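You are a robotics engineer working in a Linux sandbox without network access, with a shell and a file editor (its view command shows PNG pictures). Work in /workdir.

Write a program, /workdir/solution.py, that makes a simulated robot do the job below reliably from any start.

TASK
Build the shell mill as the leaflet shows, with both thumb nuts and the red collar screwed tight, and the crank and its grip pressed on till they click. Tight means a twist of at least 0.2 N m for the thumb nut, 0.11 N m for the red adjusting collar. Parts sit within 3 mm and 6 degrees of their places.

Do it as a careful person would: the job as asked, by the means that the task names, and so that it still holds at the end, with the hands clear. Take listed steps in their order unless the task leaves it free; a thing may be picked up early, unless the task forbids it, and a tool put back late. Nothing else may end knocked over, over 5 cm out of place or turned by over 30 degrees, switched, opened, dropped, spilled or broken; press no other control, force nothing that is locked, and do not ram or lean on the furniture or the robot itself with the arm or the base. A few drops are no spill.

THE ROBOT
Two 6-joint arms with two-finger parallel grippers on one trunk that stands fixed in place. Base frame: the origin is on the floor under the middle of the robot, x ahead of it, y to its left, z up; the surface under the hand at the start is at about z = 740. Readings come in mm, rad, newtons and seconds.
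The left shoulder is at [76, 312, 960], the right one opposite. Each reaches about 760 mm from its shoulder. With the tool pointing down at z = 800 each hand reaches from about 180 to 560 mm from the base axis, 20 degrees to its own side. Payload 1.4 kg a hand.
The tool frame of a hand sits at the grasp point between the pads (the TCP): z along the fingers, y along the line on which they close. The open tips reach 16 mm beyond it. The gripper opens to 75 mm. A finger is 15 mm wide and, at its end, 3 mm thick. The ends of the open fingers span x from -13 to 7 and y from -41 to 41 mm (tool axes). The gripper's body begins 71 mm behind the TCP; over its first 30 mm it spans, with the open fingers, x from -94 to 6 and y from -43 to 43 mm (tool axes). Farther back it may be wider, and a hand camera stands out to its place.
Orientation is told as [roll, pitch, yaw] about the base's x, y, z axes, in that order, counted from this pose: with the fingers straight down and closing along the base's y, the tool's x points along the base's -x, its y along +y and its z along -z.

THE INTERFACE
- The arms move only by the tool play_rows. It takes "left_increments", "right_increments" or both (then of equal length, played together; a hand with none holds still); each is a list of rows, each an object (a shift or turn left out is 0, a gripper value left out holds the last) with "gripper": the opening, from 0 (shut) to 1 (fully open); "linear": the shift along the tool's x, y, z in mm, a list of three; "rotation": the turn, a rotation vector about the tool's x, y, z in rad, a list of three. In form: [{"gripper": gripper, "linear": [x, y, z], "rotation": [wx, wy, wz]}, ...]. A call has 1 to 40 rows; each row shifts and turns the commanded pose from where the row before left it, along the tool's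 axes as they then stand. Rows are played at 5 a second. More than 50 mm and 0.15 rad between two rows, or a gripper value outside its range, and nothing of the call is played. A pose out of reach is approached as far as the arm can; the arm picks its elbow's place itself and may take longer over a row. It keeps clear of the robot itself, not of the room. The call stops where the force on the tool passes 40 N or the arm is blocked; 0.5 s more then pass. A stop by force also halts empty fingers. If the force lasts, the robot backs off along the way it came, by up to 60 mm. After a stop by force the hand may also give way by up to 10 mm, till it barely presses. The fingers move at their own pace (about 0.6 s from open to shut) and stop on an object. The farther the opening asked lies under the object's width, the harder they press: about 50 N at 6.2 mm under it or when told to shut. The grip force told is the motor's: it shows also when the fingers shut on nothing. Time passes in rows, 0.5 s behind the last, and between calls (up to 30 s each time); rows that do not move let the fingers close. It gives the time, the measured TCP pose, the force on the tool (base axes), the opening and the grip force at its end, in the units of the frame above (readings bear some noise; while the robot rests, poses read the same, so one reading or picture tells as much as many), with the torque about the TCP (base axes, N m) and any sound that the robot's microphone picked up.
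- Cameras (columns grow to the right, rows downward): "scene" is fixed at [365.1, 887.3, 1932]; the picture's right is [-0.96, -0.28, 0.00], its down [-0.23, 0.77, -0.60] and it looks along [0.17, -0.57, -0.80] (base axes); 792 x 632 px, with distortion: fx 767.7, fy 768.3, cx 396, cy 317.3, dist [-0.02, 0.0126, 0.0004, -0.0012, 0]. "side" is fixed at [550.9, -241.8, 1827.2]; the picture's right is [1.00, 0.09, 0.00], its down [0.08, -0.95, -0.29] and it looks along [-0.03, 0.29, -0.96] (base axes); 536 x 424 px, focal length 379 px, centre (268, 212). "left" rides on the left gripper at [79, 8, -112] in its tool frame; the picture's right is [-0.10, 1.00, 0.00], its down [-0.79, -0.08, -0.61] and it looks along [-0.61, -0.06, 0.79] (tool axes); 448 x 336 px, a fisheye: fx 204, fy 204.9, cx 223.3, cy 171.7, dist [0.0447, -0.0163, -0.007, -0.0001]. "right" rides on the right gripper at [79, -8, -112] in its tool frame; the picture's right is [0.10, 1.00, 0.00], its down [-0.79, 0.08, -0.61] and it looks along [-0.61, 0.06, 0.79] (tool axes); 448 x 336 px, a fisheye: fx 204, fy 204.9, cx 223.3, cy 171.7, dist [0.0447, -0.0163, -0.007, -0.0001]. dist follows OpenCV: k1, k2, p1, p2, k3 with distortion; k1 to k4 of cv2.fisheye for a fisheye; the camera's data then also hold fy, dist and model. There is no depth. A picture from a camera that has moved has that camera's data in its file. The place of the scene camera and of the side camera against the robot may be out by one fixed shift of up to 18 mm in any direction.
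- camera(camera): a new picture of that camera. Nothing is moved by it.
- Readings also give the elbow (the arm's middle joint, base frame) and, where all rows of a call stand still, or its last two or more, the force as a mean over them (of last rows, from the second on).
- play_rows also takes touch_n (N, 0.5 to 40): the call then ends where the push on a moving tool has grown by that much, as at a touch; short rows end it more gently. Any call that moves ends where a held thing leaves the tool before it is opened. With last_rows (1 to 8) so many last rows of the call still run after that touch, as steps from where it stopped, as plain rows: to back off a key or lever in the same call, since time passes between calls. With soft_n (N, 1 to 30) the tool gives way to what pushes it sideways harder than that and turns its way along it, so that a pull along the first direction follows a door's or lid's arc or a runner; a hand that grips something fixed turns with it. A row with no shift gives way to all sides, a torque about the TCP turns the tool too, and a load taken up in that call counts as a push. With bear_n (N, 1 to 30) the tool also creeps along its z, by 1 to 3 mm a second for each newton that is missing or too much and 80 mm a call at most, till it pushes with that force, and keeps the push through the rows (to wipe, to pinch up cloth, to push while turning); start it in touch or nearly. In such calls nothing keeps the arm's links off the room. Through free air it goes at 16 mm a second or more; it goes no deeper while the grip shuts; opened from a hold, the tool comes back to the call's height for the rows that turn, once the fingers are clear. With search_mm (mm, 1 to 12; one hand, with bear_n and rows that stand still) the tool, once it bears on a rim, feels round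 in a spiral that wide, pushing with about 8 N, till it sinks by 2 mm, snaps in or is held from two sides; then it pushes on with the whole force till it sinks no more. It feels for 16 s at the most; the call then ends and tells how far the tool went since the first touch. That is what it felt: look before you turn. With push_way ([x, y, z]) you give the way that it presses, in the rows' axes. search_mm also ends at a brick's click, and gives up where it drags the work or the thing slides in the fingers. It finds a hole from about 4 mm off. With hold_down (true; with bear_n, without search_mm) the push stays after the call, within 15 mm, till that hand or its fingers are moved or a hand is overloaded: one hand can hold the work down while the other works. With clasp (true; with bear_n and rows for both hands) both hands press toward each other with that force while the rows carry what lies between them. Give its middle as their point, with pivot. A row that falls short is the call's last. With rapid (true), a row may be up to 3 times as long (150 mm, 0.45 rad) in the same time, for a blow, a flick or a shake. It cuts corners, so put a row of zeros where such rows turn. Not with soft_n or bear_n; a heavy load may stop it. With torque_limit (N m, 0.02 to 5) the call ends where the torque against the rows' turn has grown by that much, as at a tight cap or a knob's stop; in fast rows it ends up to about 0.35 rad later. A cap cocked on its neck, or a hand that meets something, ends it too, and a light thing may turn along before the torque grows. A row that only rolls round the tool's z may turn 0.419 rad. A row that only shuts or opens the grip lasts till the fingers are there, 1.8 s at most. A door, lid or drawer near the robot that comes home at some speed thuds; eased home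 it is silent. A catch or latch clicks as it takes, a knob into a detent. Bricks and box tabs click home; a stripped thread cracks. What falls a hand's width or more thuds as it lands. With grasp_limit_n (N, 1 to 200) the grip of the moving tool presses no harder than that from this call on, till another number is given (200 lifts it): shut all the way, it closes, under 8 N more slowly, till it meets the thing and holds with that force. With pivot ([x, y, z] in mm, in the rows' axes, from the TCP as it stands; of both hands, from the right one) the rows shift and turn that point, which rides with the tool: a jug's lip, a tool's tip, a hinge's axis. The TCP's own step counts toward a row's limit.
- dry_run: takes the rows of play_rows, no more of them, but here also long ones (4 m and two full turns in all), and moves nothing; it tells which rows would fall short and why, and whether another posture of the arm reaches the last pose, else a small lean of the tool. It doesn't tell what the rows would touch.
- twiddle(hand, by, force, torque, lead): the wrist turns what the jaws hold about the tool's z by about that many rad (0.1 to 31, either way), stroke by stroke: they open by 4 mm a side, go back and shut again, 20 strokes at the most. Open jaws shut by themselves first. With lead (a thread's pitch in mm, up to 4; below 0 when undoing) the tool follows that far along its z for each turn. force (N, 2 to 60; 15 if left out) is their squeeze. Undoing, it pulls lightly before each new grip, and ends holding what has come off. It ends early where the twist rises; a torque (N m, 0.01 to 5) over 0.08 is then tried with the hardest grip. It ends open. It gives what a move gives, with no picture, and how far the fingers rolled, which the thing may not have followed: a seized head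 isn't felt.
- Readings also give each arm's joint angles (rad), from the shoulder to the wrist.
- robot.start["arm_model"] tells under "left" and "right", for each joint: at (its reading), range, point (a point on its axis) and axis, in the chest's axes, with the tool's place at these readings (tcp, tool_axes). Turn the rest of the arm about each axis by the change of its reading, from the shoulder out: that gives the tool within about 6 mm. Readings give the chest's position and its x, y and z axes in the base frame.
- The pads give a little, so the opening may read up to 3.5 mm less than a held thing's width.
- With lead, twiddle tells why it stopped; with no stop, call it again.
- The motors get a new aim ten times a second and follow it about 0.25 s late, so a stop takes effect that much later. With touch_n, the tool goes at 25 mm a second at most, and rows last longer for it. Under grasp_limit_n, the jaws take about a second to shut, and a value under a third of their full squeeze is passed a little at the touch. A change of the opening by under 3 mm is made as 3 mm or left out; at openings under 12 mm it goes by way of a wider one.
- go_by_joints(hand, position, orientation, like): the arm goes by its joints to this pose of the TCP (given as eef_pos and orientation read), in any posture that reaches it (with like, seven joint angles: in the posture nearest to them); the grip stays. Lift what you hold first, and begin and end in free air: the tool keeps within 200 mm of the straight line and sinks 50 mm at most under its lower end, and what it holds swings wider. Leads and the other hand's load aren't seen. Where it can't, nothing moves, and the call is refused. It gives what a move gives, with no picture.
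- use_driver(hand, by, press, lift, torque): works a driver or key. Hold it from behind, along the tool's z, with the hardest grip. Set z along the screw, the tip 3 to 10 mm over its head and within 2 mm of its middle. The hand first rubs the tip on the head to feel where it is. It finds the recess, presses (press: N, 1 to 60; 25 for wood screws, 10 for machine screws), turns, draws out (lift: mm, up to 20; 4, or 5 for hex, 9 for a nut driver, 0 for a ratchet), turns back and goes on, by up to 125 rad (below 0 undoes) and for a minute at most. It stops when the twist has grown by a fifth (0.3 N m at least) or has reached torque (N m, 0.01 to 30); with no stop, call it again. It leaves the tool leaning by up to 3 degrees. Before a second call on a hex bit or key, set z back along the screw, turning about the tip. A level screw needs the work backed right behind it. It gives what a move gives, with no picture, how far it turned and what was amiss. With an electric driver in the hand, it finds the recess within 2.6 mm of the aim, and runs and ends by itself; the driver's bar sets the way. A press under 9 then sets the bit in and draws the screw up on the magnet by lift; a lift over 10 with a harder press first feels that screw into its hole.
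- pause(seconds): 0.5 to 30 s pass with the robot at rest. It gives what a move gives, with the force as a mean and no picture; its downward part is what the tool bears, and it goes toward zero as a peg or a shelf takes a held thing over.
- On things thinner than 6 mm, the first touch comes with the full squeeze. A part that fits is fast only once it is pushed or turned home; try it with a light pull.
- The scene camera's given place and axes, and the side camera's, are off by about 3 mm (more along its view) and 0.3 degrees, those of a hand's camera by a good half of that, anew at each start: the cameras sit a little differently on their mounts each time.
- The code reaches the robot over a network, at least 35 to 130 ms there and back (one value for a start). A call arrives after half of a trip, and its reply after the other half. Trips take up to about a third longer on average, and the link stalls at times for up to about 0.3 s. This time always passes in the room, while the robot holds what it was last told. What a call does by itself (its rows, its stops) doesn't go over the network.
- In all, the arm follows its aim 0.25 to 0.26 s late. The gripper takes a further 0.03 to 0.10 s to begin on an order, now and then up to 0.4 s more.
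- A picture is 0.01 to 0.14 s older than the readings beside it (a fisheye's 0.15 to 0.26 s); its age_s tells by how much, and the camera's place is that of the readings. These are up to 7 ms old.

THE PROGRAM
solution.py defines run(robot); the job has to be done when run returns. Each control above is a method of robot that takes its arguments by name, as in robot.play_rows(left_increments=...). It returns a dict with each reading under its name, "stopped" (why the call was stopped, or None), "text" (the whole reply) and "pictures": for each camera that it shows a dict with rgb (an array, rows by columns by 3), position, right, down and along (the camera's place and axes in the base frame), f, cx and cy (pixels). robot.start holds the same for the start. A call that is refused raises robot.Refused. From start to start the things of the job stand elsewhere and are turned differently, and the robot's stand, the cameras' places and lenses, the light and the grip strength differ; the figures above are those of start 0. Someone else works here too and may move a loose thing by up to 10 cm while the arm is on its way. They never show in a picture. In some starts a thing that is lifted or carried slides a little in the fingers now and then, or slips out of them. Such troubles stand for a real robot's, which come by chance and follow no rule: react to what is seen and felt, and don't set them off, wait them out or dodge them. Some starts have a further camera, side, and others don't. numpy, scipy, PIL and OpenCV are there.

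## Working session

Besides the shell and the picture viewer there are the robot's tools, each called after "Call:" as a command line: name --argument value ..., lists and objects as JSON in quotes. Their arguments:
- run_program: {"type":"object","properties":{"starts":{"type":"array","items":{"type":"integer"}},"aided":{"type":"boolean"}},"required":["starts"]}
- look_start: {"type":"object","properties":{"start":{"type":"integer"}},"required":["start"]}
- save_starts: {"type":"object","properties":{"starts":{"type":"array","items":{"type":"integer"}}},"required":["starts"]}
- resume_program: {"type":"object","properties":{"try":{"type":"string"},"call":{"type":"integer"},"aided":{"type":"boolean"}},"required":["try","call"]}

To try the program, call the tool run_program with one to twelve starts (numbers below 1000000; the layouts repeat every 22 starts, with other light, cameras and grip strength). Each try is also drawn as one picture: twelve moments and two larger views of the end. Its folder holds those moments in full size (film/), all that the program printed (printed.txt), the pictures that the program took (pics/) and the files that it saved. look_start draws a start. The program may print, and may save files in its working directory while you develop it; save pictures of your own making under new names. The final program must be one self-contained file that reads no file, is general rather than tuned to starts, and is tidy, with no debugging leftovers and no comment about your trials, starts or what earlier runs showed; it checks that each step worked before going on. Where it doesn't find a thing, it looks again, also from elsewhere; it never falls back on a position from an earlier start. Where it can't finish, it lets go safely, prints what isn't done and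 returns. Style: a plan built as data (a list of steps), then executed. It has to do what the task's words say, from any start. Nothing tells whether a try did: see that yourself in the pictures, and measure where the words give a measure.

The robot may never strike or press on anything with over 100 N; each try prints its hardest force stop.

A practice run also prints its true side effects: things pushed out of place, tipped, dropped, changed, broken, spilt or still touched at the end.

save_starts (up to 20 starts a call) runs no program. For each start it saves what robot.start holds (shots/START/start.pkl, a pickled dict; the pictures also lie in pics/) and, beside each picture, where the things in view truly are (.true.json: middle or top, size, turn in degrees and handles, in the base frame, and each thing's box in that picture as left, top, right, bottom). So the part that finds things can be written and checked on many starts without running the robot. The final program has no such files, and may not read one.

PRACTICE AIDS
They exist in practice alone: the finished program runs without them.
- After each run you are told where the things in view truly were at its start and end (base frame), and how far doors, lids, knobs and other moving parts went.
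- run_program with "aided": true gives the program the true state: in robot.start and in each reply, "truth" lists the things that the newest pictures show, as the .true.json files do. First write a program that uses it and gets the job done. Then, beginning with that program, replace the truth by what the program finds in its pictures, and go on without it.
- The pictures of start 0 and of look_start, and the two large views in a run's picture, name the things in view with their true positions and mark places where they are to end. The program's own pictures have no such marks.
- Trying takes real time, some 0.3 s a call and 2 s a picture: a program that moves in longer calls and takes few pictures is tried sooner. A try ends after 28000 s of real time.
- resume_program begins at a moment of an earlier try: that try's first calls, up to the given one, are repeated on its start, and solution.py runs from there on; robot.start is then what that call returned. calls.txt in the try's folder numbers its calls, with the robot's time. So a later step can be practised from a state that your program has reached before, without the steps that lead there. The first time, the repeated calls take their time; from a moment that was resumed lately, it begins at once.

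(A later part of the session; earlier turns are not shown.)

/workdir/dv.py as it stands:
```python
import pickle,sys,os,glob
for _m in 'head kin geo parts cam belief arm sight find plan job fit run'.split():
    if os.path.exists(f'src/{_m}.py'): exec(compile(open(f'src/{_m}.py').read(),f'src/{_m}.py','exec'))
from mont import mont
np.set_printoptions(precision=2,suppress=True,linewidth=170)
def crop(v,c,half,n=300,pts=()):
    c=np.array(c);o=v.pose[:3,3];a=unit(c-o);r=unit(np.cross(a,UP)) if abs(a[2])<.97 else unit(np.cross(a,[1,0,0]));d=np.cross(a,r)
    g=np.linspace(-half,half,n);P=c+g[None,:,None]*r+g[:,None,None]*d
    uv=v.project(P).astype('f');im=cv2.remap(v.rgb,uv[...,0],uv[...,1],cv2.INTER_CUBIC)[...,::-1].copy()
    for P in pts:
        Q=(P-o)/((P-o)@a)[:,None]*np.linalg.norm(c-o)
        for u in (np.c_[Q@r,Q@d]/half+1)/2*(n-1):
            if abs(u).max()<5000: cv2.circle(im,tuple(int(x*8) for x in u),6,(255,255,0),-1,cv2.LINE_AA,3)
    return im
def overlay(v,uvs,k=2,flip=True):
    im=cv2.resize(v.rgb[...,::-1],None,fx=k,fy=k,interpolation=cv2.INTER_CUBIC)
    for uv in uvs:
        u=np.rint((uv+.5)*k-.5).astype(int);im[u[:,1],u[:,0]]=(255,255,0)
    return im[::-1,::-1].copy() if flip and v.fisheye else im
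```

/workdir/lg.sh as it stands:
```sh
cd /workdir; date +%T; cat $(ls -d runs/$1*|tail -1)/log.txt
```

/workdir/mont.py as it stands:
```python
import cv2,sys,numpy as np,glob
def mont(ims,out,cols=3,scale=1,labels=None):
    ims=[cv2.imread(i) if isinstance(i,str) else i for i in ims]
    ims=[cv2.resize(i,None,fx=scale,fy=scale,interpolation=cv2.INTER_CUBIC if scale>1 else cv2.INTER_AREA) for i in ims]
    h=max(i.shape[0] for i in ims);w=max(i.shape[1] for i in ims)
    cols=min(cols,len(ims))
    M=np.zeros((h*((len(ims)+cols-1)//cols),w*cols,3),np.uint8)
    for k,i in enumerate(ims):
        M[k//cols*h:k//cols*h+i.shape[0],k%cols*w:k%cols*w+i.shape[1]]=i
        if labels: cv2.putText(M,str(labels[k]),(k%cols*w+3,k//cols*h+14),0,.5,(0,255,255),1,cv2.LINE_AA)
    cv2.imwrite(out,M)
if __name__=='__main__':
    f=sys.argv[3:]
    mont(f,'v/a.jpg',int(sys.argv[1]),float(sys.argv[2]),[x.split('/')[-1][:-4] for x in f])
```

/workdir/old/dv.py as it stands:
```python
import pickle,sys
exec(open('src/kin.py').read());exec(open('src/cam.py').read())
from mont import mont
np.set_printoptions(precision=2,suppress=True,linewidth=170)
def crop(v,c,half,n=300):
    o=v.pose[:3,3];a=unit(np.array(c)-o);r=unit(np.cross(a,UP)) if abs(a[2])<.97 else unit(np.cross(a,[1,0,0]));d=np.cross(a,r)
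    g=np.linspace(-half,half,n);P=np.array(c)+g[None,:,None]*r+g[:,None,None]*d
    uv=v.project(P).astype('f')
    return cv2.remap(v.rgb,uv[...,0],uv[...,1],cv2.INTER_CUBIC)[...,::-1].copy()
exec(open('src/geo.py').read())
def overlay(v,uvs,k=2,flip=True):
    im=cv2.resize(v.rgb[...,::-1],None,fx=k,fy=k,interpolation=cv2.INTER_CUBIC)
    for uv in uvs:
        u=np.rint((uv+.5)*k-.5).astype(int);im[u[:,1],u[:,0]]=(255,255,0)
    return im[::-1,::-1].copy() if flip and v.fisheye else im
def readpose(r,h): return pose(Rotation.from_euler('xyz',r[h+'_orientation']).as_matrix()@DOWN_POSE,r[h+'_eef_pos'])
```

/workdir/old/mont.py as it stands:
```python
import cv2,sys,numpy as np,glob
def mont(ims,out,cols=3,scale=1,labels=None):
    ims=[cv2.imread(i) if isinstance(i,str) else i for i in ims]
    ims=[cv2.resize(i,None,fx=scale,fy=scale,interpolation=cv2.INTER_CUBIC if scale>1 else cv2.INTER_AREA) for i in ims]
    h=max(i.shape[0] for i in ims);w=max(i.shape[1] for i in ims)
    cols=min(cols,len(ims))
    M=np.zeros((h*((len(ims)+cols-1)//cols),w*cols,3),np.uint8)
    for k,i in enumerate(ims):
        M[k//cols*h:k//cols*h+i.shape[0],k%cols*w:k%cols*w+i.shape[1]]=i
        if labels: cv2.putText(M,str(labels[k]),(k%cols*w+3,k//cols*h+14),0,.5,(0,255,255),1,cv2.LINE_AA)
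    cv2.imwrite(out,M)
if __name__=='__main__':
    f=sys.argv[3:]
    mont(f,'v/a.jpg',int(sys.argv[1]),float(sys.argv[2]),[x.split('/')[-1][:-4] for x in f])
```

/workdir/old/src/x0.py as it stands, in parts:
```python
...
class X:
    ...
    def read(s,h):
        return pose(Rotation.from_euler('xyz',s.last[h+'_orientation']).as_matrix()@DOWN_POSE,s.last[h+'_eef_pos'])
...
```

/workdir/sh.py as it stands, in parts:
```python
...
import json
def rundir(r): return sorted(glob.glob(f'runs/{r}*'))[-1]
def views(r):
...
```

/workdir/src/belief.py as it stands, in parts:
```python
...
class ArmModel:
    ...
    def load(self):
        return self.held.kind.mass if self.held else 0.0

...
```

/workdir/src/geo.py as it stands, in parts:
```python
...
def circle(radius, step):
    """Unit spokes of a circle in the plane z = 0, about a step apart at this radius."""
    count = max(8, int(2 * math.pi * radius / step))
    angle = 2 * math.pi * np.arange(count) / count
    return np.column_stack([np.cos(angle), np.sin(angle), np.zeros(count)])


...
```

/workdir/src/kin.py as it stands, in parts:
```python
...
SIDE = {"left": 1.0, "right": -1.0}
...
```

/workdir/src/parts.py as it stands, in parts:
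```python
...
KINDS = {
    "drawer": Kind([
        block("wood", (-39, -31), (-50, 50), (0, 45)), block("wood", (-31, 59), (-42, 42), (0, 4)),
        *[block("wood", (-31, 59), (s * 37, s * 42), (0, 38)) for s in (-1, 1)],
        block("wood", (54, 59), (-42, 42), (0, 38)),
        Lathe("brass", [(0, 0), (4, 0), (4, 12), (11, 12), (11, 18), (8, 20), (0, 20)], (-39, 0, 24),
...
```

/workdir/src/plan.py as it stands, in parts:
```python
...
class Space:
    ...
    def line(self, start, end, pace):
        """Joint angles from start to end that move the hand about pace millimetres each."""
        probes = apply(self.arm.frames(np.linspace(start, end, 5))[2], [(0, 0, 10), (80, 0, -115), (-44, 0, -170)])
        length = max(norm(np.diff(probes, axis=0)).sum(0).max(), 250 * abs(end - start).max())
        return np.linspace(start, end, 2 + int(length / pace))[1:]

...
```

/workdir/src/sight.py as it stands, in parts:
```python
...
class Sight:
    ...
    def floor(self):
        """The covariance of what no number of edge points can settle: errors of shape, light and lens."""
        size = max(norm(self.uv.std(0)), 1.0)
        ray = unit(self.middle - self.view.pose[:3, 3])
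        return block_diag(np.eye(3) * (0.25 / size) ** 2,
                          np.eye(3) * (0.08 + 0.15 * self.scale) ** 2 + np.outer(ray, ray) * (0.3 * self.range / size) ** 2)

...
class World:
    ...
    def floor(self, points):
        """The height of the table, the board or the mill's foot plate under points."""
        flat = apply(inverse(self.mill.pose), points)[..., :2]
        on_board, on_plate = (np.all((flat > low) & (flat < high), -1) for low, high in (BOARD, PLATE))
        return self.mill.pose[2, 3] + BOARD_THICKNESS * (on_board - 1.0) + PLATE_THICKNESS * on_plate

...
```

Call:
resume_program --try "020_start0" --call 529 --aided true

```text
start 0: the program ran to its end; ended at 1496 s after 376 calls; force stops 0; side effects: none; picture: runs/022_start0/film.png
truly, at the start (base frame, mm): meal drawer middle [550.0, -130.0, 771.0], turned -90.0 degrees; brass foot bush middle [332.0, -1.0, 759.0], turned -8.0 degrees; mill spindle middle [580.0, 195.0, 822.0], turned -90.0 degrees; orange sweeper middle [342.0, -148.0, 755.0], turned 129.0 degrees; cone burr middle [452.0, 273.0, 761.0], turned 81.0 degrees; feed worm middle [347.0, -246.0, 761.0], turned 78.0 degrees; burr housing middle [590.0, 310.0, 765.0], turned -90.0 degrees; ring burr middle [415.0, -260.0, 762.0], turned -90.0 degrees; green hopper middle [549.0, -320.0, 769.0], turned -5.0 degrees; finger guard middle [465.0, 354.0, 756.0], turned 121.0 degrees; mill bridge middle [619.0, 468.0, 759.0], turned -82.0 degrees; white top bush middle [543.0, 197.0, 760.0], turned 46.0 degrees; burr brush middle [540.0, 420.0, 794.0], turned -90.0 degrees; thumb nut middle [386.0, 66.0, 756.0], turned 133.0 degrees; thumb nut middle [351.0, 212.0, 756.0], turned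 139.0 degrees; red adjusting collar middle [363.0, 410.0, 760.0], turned -59.0 degrees
truly, at the end (base frame, mm): meal drawer middle [423.0, 48.0, 775.0], turned -90.0 degrees; feed worm middle [555.0, 50.0, 879.0], turned 142.0 degrees; burr housing middle [555.0, 50.0, 833.0], turned -90.0 degrees; ring burr middle [556.0, 49.0, 856.0], turned -50.0 degrees; green hopper middle [555.0, 50.0, 889.0], turned 89.0 degrees; finger guard middle [555.0, 50.0, 899.0], turned 90.0 degrees; mill bridge middle [555.0, 50.0, 919.0], turned -90.0 degrees; burr brush middle [482.0, -24.0, 802.0], turned -90.0 degrees; thumb nut middle [555.0, 108.0, 925.0], turned -35.0 degrees; thumb nut middle [555.0, -8.0, 927.0], turned 108.0 degrees; red adjusting collar middle [555.0, 50.0, 932.0], turned -115.0 degrees; mill crank middle [555.0, 14.0, 957.0], turned -89.0 degrees; wooden crank grip middle [556.0, -23.0, 970.0], turned -61.0 degrees; muslin middle [647.0, -543.0, 757.0], its own corners [[753.0, -479.0, 741.0], [712.0, -585.0, 741.0], [674.0, -685.0, 761.0], [500.0, -472.0, 741.0]], 38% lying open
```

```bash
cd /workdir && ./lg.sh | grep -v "route\|grasp miss" | cut -c1-190 | tr -s ' ' | sed -E 's/(\.[0-9]{2})[0-9]+/\1/g'
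```

```text
03:17:02
[529] CHECKPOINT 13 t 781.9 cpu 0
[529] stroke left 40.0 24.27 -64.27
[532] hover 0.65
[534] hover 0.63
[539] turn 0 0.12 25.5 [-1.35 0.05 -7.5 ] 795.2
[541] turn 1 0.07 25.5 [-0.48 -0.37 -6.26] 801.7
[543] turn 2 0.09 25.5 [-2.09 0.95 -7.67] 808.0
[545] height 7.57
[546] turn 3 0.09 25.5 [-1.67 -0.09 -5.65] 815.1
[548] turn 4 0.09 25.5 [-1.45 0.21 -6.58] 821.6
[550] turn 5 0.07 25.5 [-0.8 -0.2 -4.16] 828.1
[552] height 6.64
[553] turn 6 0.08 25.5 [-0.53 0.35 -1.71] 835.0
[555] turn 7 0.11 25.5 [-0.23 -0.13 -3.8 ] 841.5
[557] turn 8 0.11 25.5 [ 1.12 -0.77 -2.13] 848.2
[559] height 5.64
[560] turn 9 0.1 25.5 [-1.3 0.35 -4.23] 855.4
[562] turn 10 0.09 25.5 [-1.44 0.47 -8. ] 862.0
[564] turn 11 0.16 25.5 [-0.51 0.56 -5.51] 868.5
[566] height 4.69
[567] turn 12 0.05 25.5 [-1.14 0.08 -4.36] 875.6
[569] turn 13 0.15 25.5 [ 0.75 -0.74 -2.03] 882.0
[571] turn 14 0.09 25.5 [-1.75 1.67 -6.64] 888.3
[573] height 3.79
[574] turn 15 0.06 25.5 [-0.93 0.77 -4.54] 895.1
[576] turn 16 0.1 25.5 [-0.66 0.6 -5.08] 901.6
[578] turn 17 0.13 25.5 [-2.15 0.56 -7.85] 908.2
[580] height 2.78
[581] turn 18 0.06 25.5 [ 0.06 -0.37 -0.76] 915.1
[583] turn 19 0.11 25.5 [ 0.5 0.23 -3.35] 921.7
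[585] turn 20 0.06 25.5 [-0.48 -0.55 -4.02] 928.2
[587] height 1.77
[588] turn 21 0.18 25.5 [ 0.16 -0.24 -2.13] 935.0
[590] turn 22 0.08 25.5 [ 0.32 -0.17 -4.92] 941.5
[592] turn 23 0.13 25.5 [-0.18 0.55 -3.44] 948.0
[594] height 0.82
[595] turn 24 0.11 25.5 [ 0.07 0.74 -1.87] 954.9
[597] turn 25 0.23 26.6 [-0.09 1.3 -4.47] 961.9
[599] height 0.20
[602] tighten 0.3 [-0.11, 0.08, 0.15] [ 0.14 -0.03 -0.42] [-0.42 -0.51 0.28] 26.2
[603] tighten 0.3 [-0.1, 0.05, 0.15] [ 0.01 -0.01 -0.13] [-0.13 -0.22 -0.19] 26.2
[604] tighten 0.4 [-0.16, 0.11, 0.23] [ 0.03 -0.06 -0.42] [-0.18 -0.32 0.01] 26.2
[605] tighten 0.4 [-0.18, 0.03, 0.21] [ 0.03 0. -0.24] [ 0.03 -0.23 0.07] 26.2
[606] tighten 0.5 [-0.13, 0.16, 0.21] [ 0.03 0.03 -0.97] [-0.42 -0.86 -0.06] 26.2
[607] tighten 0.5 [-0.1, 0.2, 0.21] [ 0.11 0.08 -1.03] [-0.41 -0.68 -0.12] 26.2
[610] seated [ 0.15 57.98 170.11] [-0.16 -0.14 0. ] 0.6
[610] CHECKPOINT 15 t 977.4 cpu 2
[610] stroke right 50.0 79.27 -19.27
[614] hover 0.61
[616] hover 0.55
[620] turn 0 0.1 27.3 [ 0.37 -0.57 -1.77] 994.4
[622] turn 1 0.08 26.6 [ 1.38 -0.49 -2.87] 1001.3
[624] turn 2 0.12 25.5 [ 0.32 -0.21 -2.09] 1007.8
[626] height 7.11
[627] turn 3 0.11 25.5 [ 1.27 -0.73 -0.9 ] 1015.0
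[629] turn 4 0.11 25.5 [ 1.12 -0.78 -2. ] 1021.8
[631] turn 5 0.1 25.5 [-0.28 -0. -2.61] 1028.6
[633] height 6.25
[634] turn 6 0.12 25.5 [ 1.43 -0.79 -1.4 ] 1035.3
[636] turn 7 0.08 25.5 [ 1.85 -1.1 -1.78] 1042.2
[638] turn 8 0.16 25.5 [ 1.42 -0.7 -1.25] 1049.3
[640] height 5.36
[641] turn 9 0.12 25.5 [-1.87 0.07 -0.49] 1056.0
[643] turn 10 0.12 25.5 [ 1.56 -0.45 -2.02] 1062.8
[645] turn 11 0.09 25.5 [ 1.14 -0.84 -1.69] 1069.6
[647] height 4.34
[648] turn 12 0.11 25.5 [ 0.16 -0.39 -1.14] 1076.4
[650] turn 13 0.12 25.5 [ 0.36 -0.55 -0.33] 1083.2
[652] turn 14 0.11 25.5 [ 1.23 -0.62 -2.74] 1089.2
[654] height 3.35
[655] turn 15 0.14 25.5 [ 1.71 -1. -0.69] 1096.7
[657] turn 16 0.13 25.5 [ 0.11 -0.44 -1.35] 1103.0
[659] turn 17 0.16 25.5 [-0.96 -0.46 -1.81] 1110.0
[661] height 2.41
[662] turn 18 0.28 26.2 [ 0.62 -0.24 -0.54] 1117.4
[664] height 1.95
[665] turn 19 0.11 27.3 [ 0.6 -0.65 -0.55] 1124.3
[667] turn 20 0.1 27.3 [-1.19 0.05 -0.68] 1131.6
[669] height 1.73
[670] STOPPED stopped in row 8 (right hand): the held thing left the tool; the commanded pose is now the measured one
[670] ^^^^^^^^^^^^^^^^^^^^^^^^^^^^^^^^^^^^^^^^^^^^^^^^^^^^^^^^^^^^^^^^^^^^
 File "solution.py", line 2293, in play
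 def play(a,*x,**k): flush(WW[0]);return _play(a,*x,**k)
 ~~~~~^^^^^^^^^^
 File "solution.py", line 862, in play
 raise Setback(f"the {self.name} arm was stopped: {self.reply['stopped']}")
<run_path>.Setback: the right arm was stopped: stopped in row 8 (right hand): the held thing left the tool; the commanded pose is now the measured one

[670] CHECKPOINT fail15 t 1138.9 cpu 3
[672] CHECKPOINT 17 t 1143.9 cpu 3
[672] stroke left 55.0 24.27 -74.27
[675] hover 0.75
[677] hover 0.58
[682] turn 0 0.07 37.4 [ 0.62 -3.44 -7.9 ] 1159.2
[684] turn 1 0.04 37.4 [ 0.78 -3.12 -6.53] 1165.2
[686] turn 2 0.1 36.8 [ 0.69 -2.71 -7.11] 1171.3
[688] height 3.36
[689] turn 3 0.06 36.8 [ 0.13 -3.04 -4.05] 1177.6
[691] turn 4 0.08 37.4 [-0.09 -1.95 -4.69] 1183.6
[693] turn 5 0.04 37.4 [ 0.8 -3.28 -2.27] 1189.5
[695] height 1.86
[696] turn 6 0.17 36.4 [ 0.02 -3.14 -2.41] 1195.8
[698] turn 7 0.23 37.4 [-0.82 0.36 -1.15] 1201.7
[700] height 0.81
[703] tighten 0.2 [0.11, 0.03, 0.26] [ 0.06 -0.03 -0.06] [-0.01 -0.4 -0.2 ] 37.1
[704] tighten 0.2 [0.04, 0.04, 0.18] [ 0.01 -0. -0.05] [-0.15 -0.18 0.09] 37.1
[705] tighten 0.3 [0.03, 0.09, 0.23] [ 0.01 -0. -0.07] [-0.14 -0.17 -0. ] 37.1
[706] tighten 0.3 [-0.03, -0.02, 0.18] [ 0. -0. -0.] [ 0. -0. -0.] 37.1
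[707] tighten 0.4 [-0.07, -0.14, 0.29] [ 0.01 -0. -0.11] [-0.17 -0.14 0.09] 37.1
[708] tighten 0.5 [-0.09, -0.14, 0.43] [-0.01 0. 0. ] [-0.06 -0.12 0. ] 37.1
[709] tighten 0.6 [-0.12, -0.14, 0.5] [ 0.01 -0. -0.06] [-0.03 -0.06 -0. ] 37.1
[710] tighten 0.8 [0.01, -0.13, 0.66] [-0.04 0.03 -0.23] [-0.29 -0.41 0.08] 37.1
[711] tighten 1 [-0.11, -0.07, 0.77] [ 0.02 -0. -0.18] [-0.16 -0.23 -0.01] 37.1
[714] seated [ 0.07 -0.28 173.12] [-0.25 -0.47 0. ] 0.61
[714] CHECKPOINT 18 t 1221.5 cpu 4
[717] confirm crank 0.57
[717] move right (0, 0, 13.8) from [-191. -112. 11.] h82 p55 to [ 0. 0. 202.] h-0 p55 short 0.0 cpu 0.5
[720] hover 0.76
[722] hover 0.67
[724] gap 21.0 22 49.7
[726] track 0.57 slid 0.3 3.6
[726] track 0.71 slid 0.4 3.0 WIDE
[731] track 0.53 slid 0.7 1.4
[731] guide 0.68 [ 1.04 -0.65 172.96]
[734] track 0.66 slid 0.3 0.6
[734] guide 0.65 [ 1.28 -0.87 173.06]
[734] gate miss [0.1 1.03 2.78] [-0.21 0.14 -0.87]
[735] sink [0.61 1.37 5.16] [ 0.7 -0.6 -0.04]
[736] bore [-1.58 -1.23 -1.22]
[737] sink [ 0.31 -0.28 0.72] [-0.02 -0.1 -0.16]
[738] sink [0.6 1.08 0.12] [ 0.25 -0.08 -0.01]
[738] lowered [ 0.6 1.08 202.12] short 0.0
[739] press 8 [-2.57 1.43 0.04] [-0.07 1. 0.8 ] [3.2, 1.2, 3.3] [0.79 0.69 1.22 0.28 2.23 0.45]
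[740] eased [ 1. 0.93 11.15]
[741] press 13 [-5.95 3.17 -2.79] [-0.37 2.57 1.88] [2.4, -0.1, 6.5] [0.78 0.7 1.21 0.32 2.2 0.45]
[742] eased [ 0.59 1.43 10.22]
[743] STOPPED stopped in row 7 (right hand): the arm was blocked; the commanded pose is now the measured one
[743] ^^^^^^^^^^^^^^^^^^^^^^^^^^^^^^^^^^^^^^^^^^^^^^^^^^^^^^^^^^^^^^^^^^^^^^^^^^^^^
 File "solution.py", line 2293, in play
 def play(a,*x,**k): flush(WW[0]);return _play(a,*x,**k)
 ~~~~~^^^^^^^^^^
 File "solution.py", line 862, in play
 raise Setback(f"the {self.name} arm was stopped: {self.reply['stopped']}")
<run_path>.Setback: the right arm was stopped: stopped in row 7 (right hand): the arm was blocked; the commanded pose is now the measured one

[743] CHECKPOINT fail18 t 1268.6 cpu 5
[747] CHECKPOINT 19 t 1279.9 cpu 5
[749] confirm brush 0.66
[749] move left (0, 0, 40) from [-14. 371. 45.] h10 p60 to [-73. -74. 7.] h10 p60 short 0.0 cpu 1.2
[752] hover 0.68
[754] hover 0.75
[758] gap 11.5 12 50.2
[760] track 0.57 slid 0.6 0.3
[765] track 0.47 slid 1.0 0.8
[768] track 0.44 slid 0.3 0.2
[768] gate miss [ 2.39 -2.76 2.49] [-0.13 0.29 0.3 ]
[772] track 0.54 slid 0.2 0.1
[772] gate miss [ 2.94 -3.58 5.11] [-0.45 -0.12 0.08]
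[776] track 0.50 slid 0.3 0.5
[776] gate miss [ 3.99 -3.91 8.08] [-0.4 -0.92 -0.08]
[780] track 0.51 slid 0.9 0.2
[780] gate miss [ 1.43 -2.77 4.11] [-0.17 0.24 -0.37]
[784] track 0.52 slid 0.2 0.2
[784] gate miss [ 0.56 -0.33 0.04] [ 0.37 0.3 -0.08]
[785] sink [-0.02 0.3 -0.45] [0.42 0.28 0.15]
[786] sink [0. 0.52 2.96] [ 0.59 0.41 -0. ]
[786] lowered [-73. -73.48 9.96] short 0.0
[789] seated [-73.01 -73.91 8.52] [0.43 0.15 0. ] 0.72
[790] CHECKPOINT 20 t 1339.6 cpu 8
[793] confirm grip 0.43
[793] move right (0, 0, 23) from [-174. -424. 17.] h-47 p45 to [ 0. -74. 210.] h30 p45 short 0.0 cpu 0.2
[796] hover 0.55
[798] hover 0.58
[802] gap 25.9 27.4 50.2
[804] track 0.59 slid 0.7 0.4
[809] track 0.63 slid 0.2 0.2
[809] guide 0.63 [ 0.09 0.49 197.6 ]
[812] track 0.50 slid 0.3 0.5
[812] guide 0.59 [ 0.2 0.12 197.76]
[812] gate miss [3.08 5.88 1.04] [ 0.43 0.66 -0.24]
[816] track 0.55 slid 0.2 0.3
[816] guide 0.65 [ 0.03 0.12 197.83]
[816] gate miss [4.56 2.75 2.46] [0.02 0.25 0.04]
[820] track 0.57 slid 0.2 0.3
[820] guide 0.67 [ -0.09 0.2 197.9 ]
[820] gate miss [2.93 1.94 1.92] [-0.07 0.08 0.26]
[824] track 0.60 slid 0.1 0.2
[824] guide 0.65 [ -0.14 0.18 197.91]
[824] gate miss [3.49 3.01 6.48] [ 0.37 -0.3 0.22]
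[828] track 0.59 slid 0.1 0.2
[828] guide 0.65 [ -0.08 0.17 197.94]
[828] gate miss [2.9 1.74 4.32] [ 0.09 -0.26 0.18]
[832] track 0.60 slid 0.1 0.3
[832] guide 0.66 [ -0.02 0.17 197.97]
[832] gate miss [3.25 2. 5.11] [ 0.3 -0.59 0.18]
[836] track 0.65 slid 0.1 0.1
[836] guide 0.67 [ 0.04 0.08 197.99]
[836] gate miss [3.09 1.79 5.98] [ 0.15 -0.35 0.07]
[840] track 0.61 slid 0.0 0.1
[840] guide 0.67 [ 0.09 0.01 197.99]
[840] gate miss [2.65 1.61 5.69] [ 0.04 -0.27 0.11]
[842] ine 2329, in run
 try: getattr(w,s.skill)(s)
 ~~~~~~~~~~~~~~~~~~^^^
 File "solution.py", line 2133, in press
 move = self.bring(step, Stop(shifted(goal.place, UP * step.slack), goal.way - UP * step.slack))
 File "solution.py", line 2091, in bring
 self.pass_gate(arm, gate, move.place, back)
 ~~~~~~~~~~~~~~^^^^^^^^^^^^^^^^^^^^^^^^^^^^^
 File "solution.py", line 2078, in pass_gate
 raise Setback(f"the {body.name} doesn't go on")
<run_path>.Setback: the grip doesn't go on

[842] CHECKPOINT fail20 t 1402.3 cpu 9
[846] CHECKPOINT 0 t 1414.3 cpu 9
[849] confirm drawer 0.42
[849] move right (-54, 0, 24) from [ -3. -181. 22.] h0 p50 to [-74. 0. 11.] h-0 p50 short 0.0 cpu 0.3
[852] hover 0.51
[854] hover 0.47
[858] gap 20.6 22 49.7
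[860] track 0.58 slid 0.9 0.5
[864] track 0.49 slid 1.3 0.8
[867] track 0.46 slid 0.3 0.6
[867] gate miss [-9.33 -3.44 0.99] [ 0.36 0.71 -0.46]
[871] track 0.50 slid 0.6 0.2
[871] gate miss [-7.53 -1.17 0.54] [ 0.59 -0.2 -0.12]
[872] sink [-12.62 -5.23 -2.08] [-0.23 0.08 0.1 ]
[873] bore [-9.78 -0.85 3.45]
[874] sink [-5.57 -5.11 -1.78] [-0.16 0.28 -0.08]
[878] track 0.53 slid 0.8 0.1
[878] gate miss [-10.33 -3.85 -2.4 ] [-0.27 0.49 0.04]
[881] track 0.49 slid 0.5 0.1
[881] gate miss [-8.33 -4.64 -1.33] [-0.53 -0.01 0.01]
[885] track 0.51 slid 0.2 0.2
[885] gate miss [-8.15 -4.2 -2.54] [-0.32 0.39 0.2 ]
[889] track 0.53 slid 0.1 0.1
[889] gate miss [-8.7 -2.77 -0.56] [-0.08 0.1 0.1 ]
[893] track 0.51 slid 0.1 0.0
[893] gate miss [-6.42 -0.1 0.88] [ 0.44 -0.15 -0.06]
[894] sink [-6.2 -6.42 -2.6 ] [-0.83 0.47 -0.03]
[895] bore [-7.81 -2.12 -1.23]
[896] sink [-5.8 -4.42 -2.86] [-0.32 0.4 -0.13]
[900] track 0.53 slid 0.1 0.1
[900] gate miss [-7.02 -2.94 -2.37] [-0.12 0.29 0.23]
[901] ion.py", line 2329, in run
 try: getattr(w,s.skill)(s)
 ~~~~~~~~~~~~~~~~~~^^^
 File "solution.py", line 2158, in slide
 arm = self.bring(step, goal, [swept]).arm
 ~~~~~~~~~~^^^^^^^^^^^^^^^^^^^^^
 File "solution.py", line 2091, in bring
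 self.pass_gate(arm, gate, move.place, back)
 ~~~~~~~~~~~~~~^^^^^^^^^^^^^^^^^^^^^^^^^^^^^
 File "solution.py", line 2078, in pass_gate
 raise Setback(f"the {body.name} doesn't go on")
<run_path>.Setback: the drawer doesn't go on

[901] CHECKPOINT fail0 t 1483.0 cpu 12
[905] CHECKPOINT end t 1495.7 cpu 12
```

```bash
cd /workdir && python3 sh.py 022 669,714,730,731,808,809,811,812 75 450 0 "(0,-20,185)"
```

```text
(no output)
```

View /workdir/v/a.jpg

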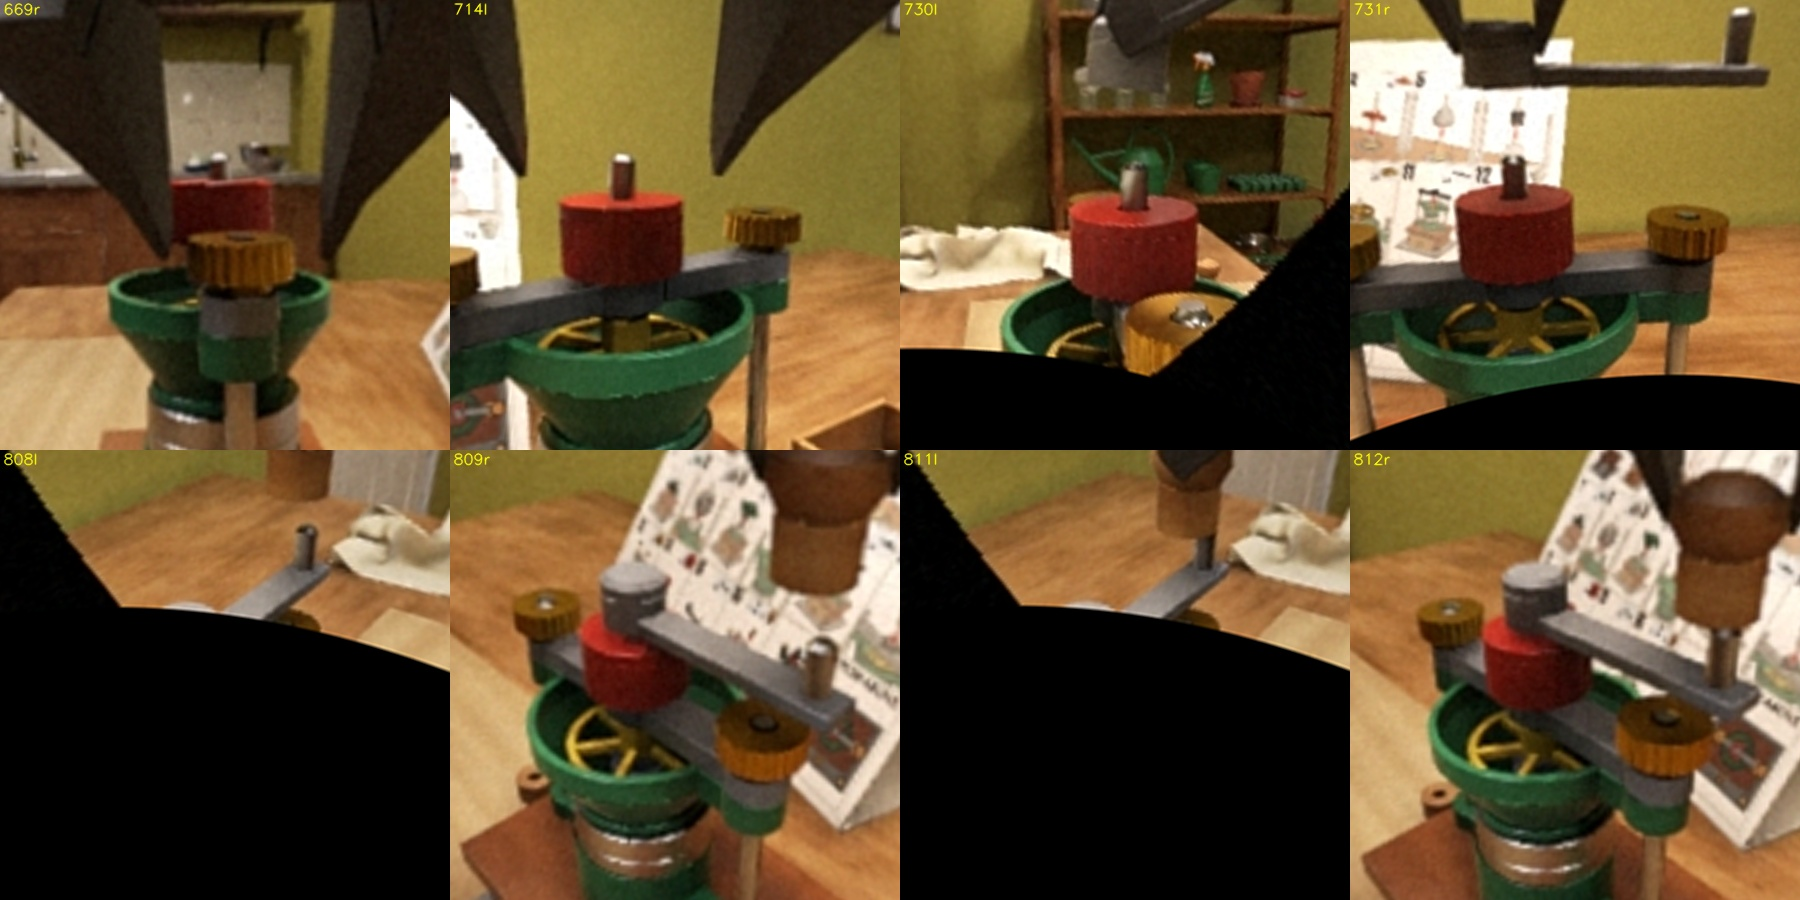

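```bash
cd /workdir && cat > t5.py <<'E'
from dv import *
T=[]
for r in ('018','019','020','021','022'):
    t=pickle.load(open(glob.glob(f'runs/{r}*')[0]+'/trace.pkl','rb'));T+=[(r,)+x for x in t]
import matplotlib;matplotlib.use('Agg');import matplotlib.pyplot as P
f,A=P.subplots(2,6,figsize=(19,8))
for i,h in enumerate(SIDE):
  for j in range(6):
    X=np.array([[t[3][j,18+j],t[4][j]-t[3][j,24]*(KINDS[t[2].split()[-1]].mass if t[2] else 0),t[6][j],abs(t[10][j]),KINDS[t[2].split()[-1]].mass if t[2] else 0] for t in T if t[1]==h and abs(t[6][j])>.012 and abs(t[5][j])<.7*abs(t[6][j])])
    m=X[:,4]<.05
    A[i,j].scatter(X[m,0],X[m,1]*1e3,c=np.log10(X[m,3]+1e-4),s=9,cmap='jet',vmin=-3,vmax=-1.3);A[i,j].scatter(X[~m,0],X[~m,1]*1e3,c='k',marker='x',s=14);A[i,j].set_title(f'{h}{j+1}');A[i,j].grid()
P.tight_layout();P.savefig('v/b.png',dpi=90)
E
python3 t5.py
```

```text
Traceback (most recent call last):
  File "/workdir/t5.py", line 5, in <module>
    import matplotlib;matplotlib.use('Agg');import matplotlib.pyplot as P
    ^^^^^^^^^^^^^^^^^
ModuleNotFoundError: No module named 'matplotlib'
```

```bash
cd /workdir && cat > plot.py <<'E'
import cv2,numpy as np
def scat(x,y,c=None,title='',W=310,H=380,mark=None):
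    im=np.full((H,W,3),255,'u1');x=np.array(x,float);y=np.array(y,float)
    if not len(x): return im
    lo=np.array([x.min(),y.min()]);hi=np.array([x.max(),y.max()])+1e-9
    f=lambda a,b:(int(30+(a-lo[0])/(hi[0]-lo[0])*(W-40)),int(H-22-(b-lo[1])/(hi[1]-lo[1])*(H-45)))
    for k in (0,1):
        r=hi[k]-lo[k];s=10**np.floor(np.log10(r/3));s*=[1,2,5][int(r/s>8)+int(r/s>16)]
        for t in np.arange(np.ceil(lo[k]/s),hi[k]/s)*s:
            p=f(t,lo[1]) if k==0 else f(lo[0],t);q=f(t,hi[1]) if k==0 else f(hi[0],t)
            cv2.line(im,p,q,(225,)*3);cv2.putText(im,'%g'%round(t,6),(p[0]-8,H-6) if k==0 else (0,p[1]+4),0,.36,(0,0,0),1,cv2.LINE_AA)
    C=cv2.applyColorMap((np.clip(c if c is not None else x*0,0,1)*255).astype('u1')[:,None],cv2.COLORMAP_JET)[:,0]
    for i in range(len(x)):
        if mark is not None and mark[i]: cv2.drawMarker(im,f(x[i],y[i]),(0,0,0),cv2.MARKER_TILTED_CROSS,5)
        else: cv2.circle(im,f(x[i],y[i]),2,(C[i]*.85).tolist(),-1)
    cv2.putText(im,title,(40,14),0,.5,(0,0,200),1,cv2.LINE_AA);return im
E
python3 - <<'E'
s=open('/workdir/t5.py').read()
s=s[:s.index('import matplotlib')]+'''from plot import scat
I=[]
for i,h in enumerate(SIDE):
  for j in range(6):
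    X=np.array([[t[3][j,18+j],t[4][j]-t[3][j,24]*(KINDS[t[2].split()[-1]].mass if t[2] else 0),t[6][j],abs(t[10][j]),KINDS[t[2].split()[-1]].mass if t[2] else 0] for t in T if t[1]==h and abs(t[6][j])>.012 and abs(t[5][j])<.7*abs(t[6][j])])
    I.append(scat(X[:,0],X[:,1]*1e3,(np.log10(X[:,3]+1e-4)+3)/1.7,f'{h}{j+1}',mark=X[:,4]>.05,H=480))
cv2.imwrite('v/b.png',np.vstack([np.hstack(I[:6]),np.hstack(I[6:])]))
'''
open('/workdir/t5.py','w').write(s)
E
python3 t5.py
```

```text
(no output)
```

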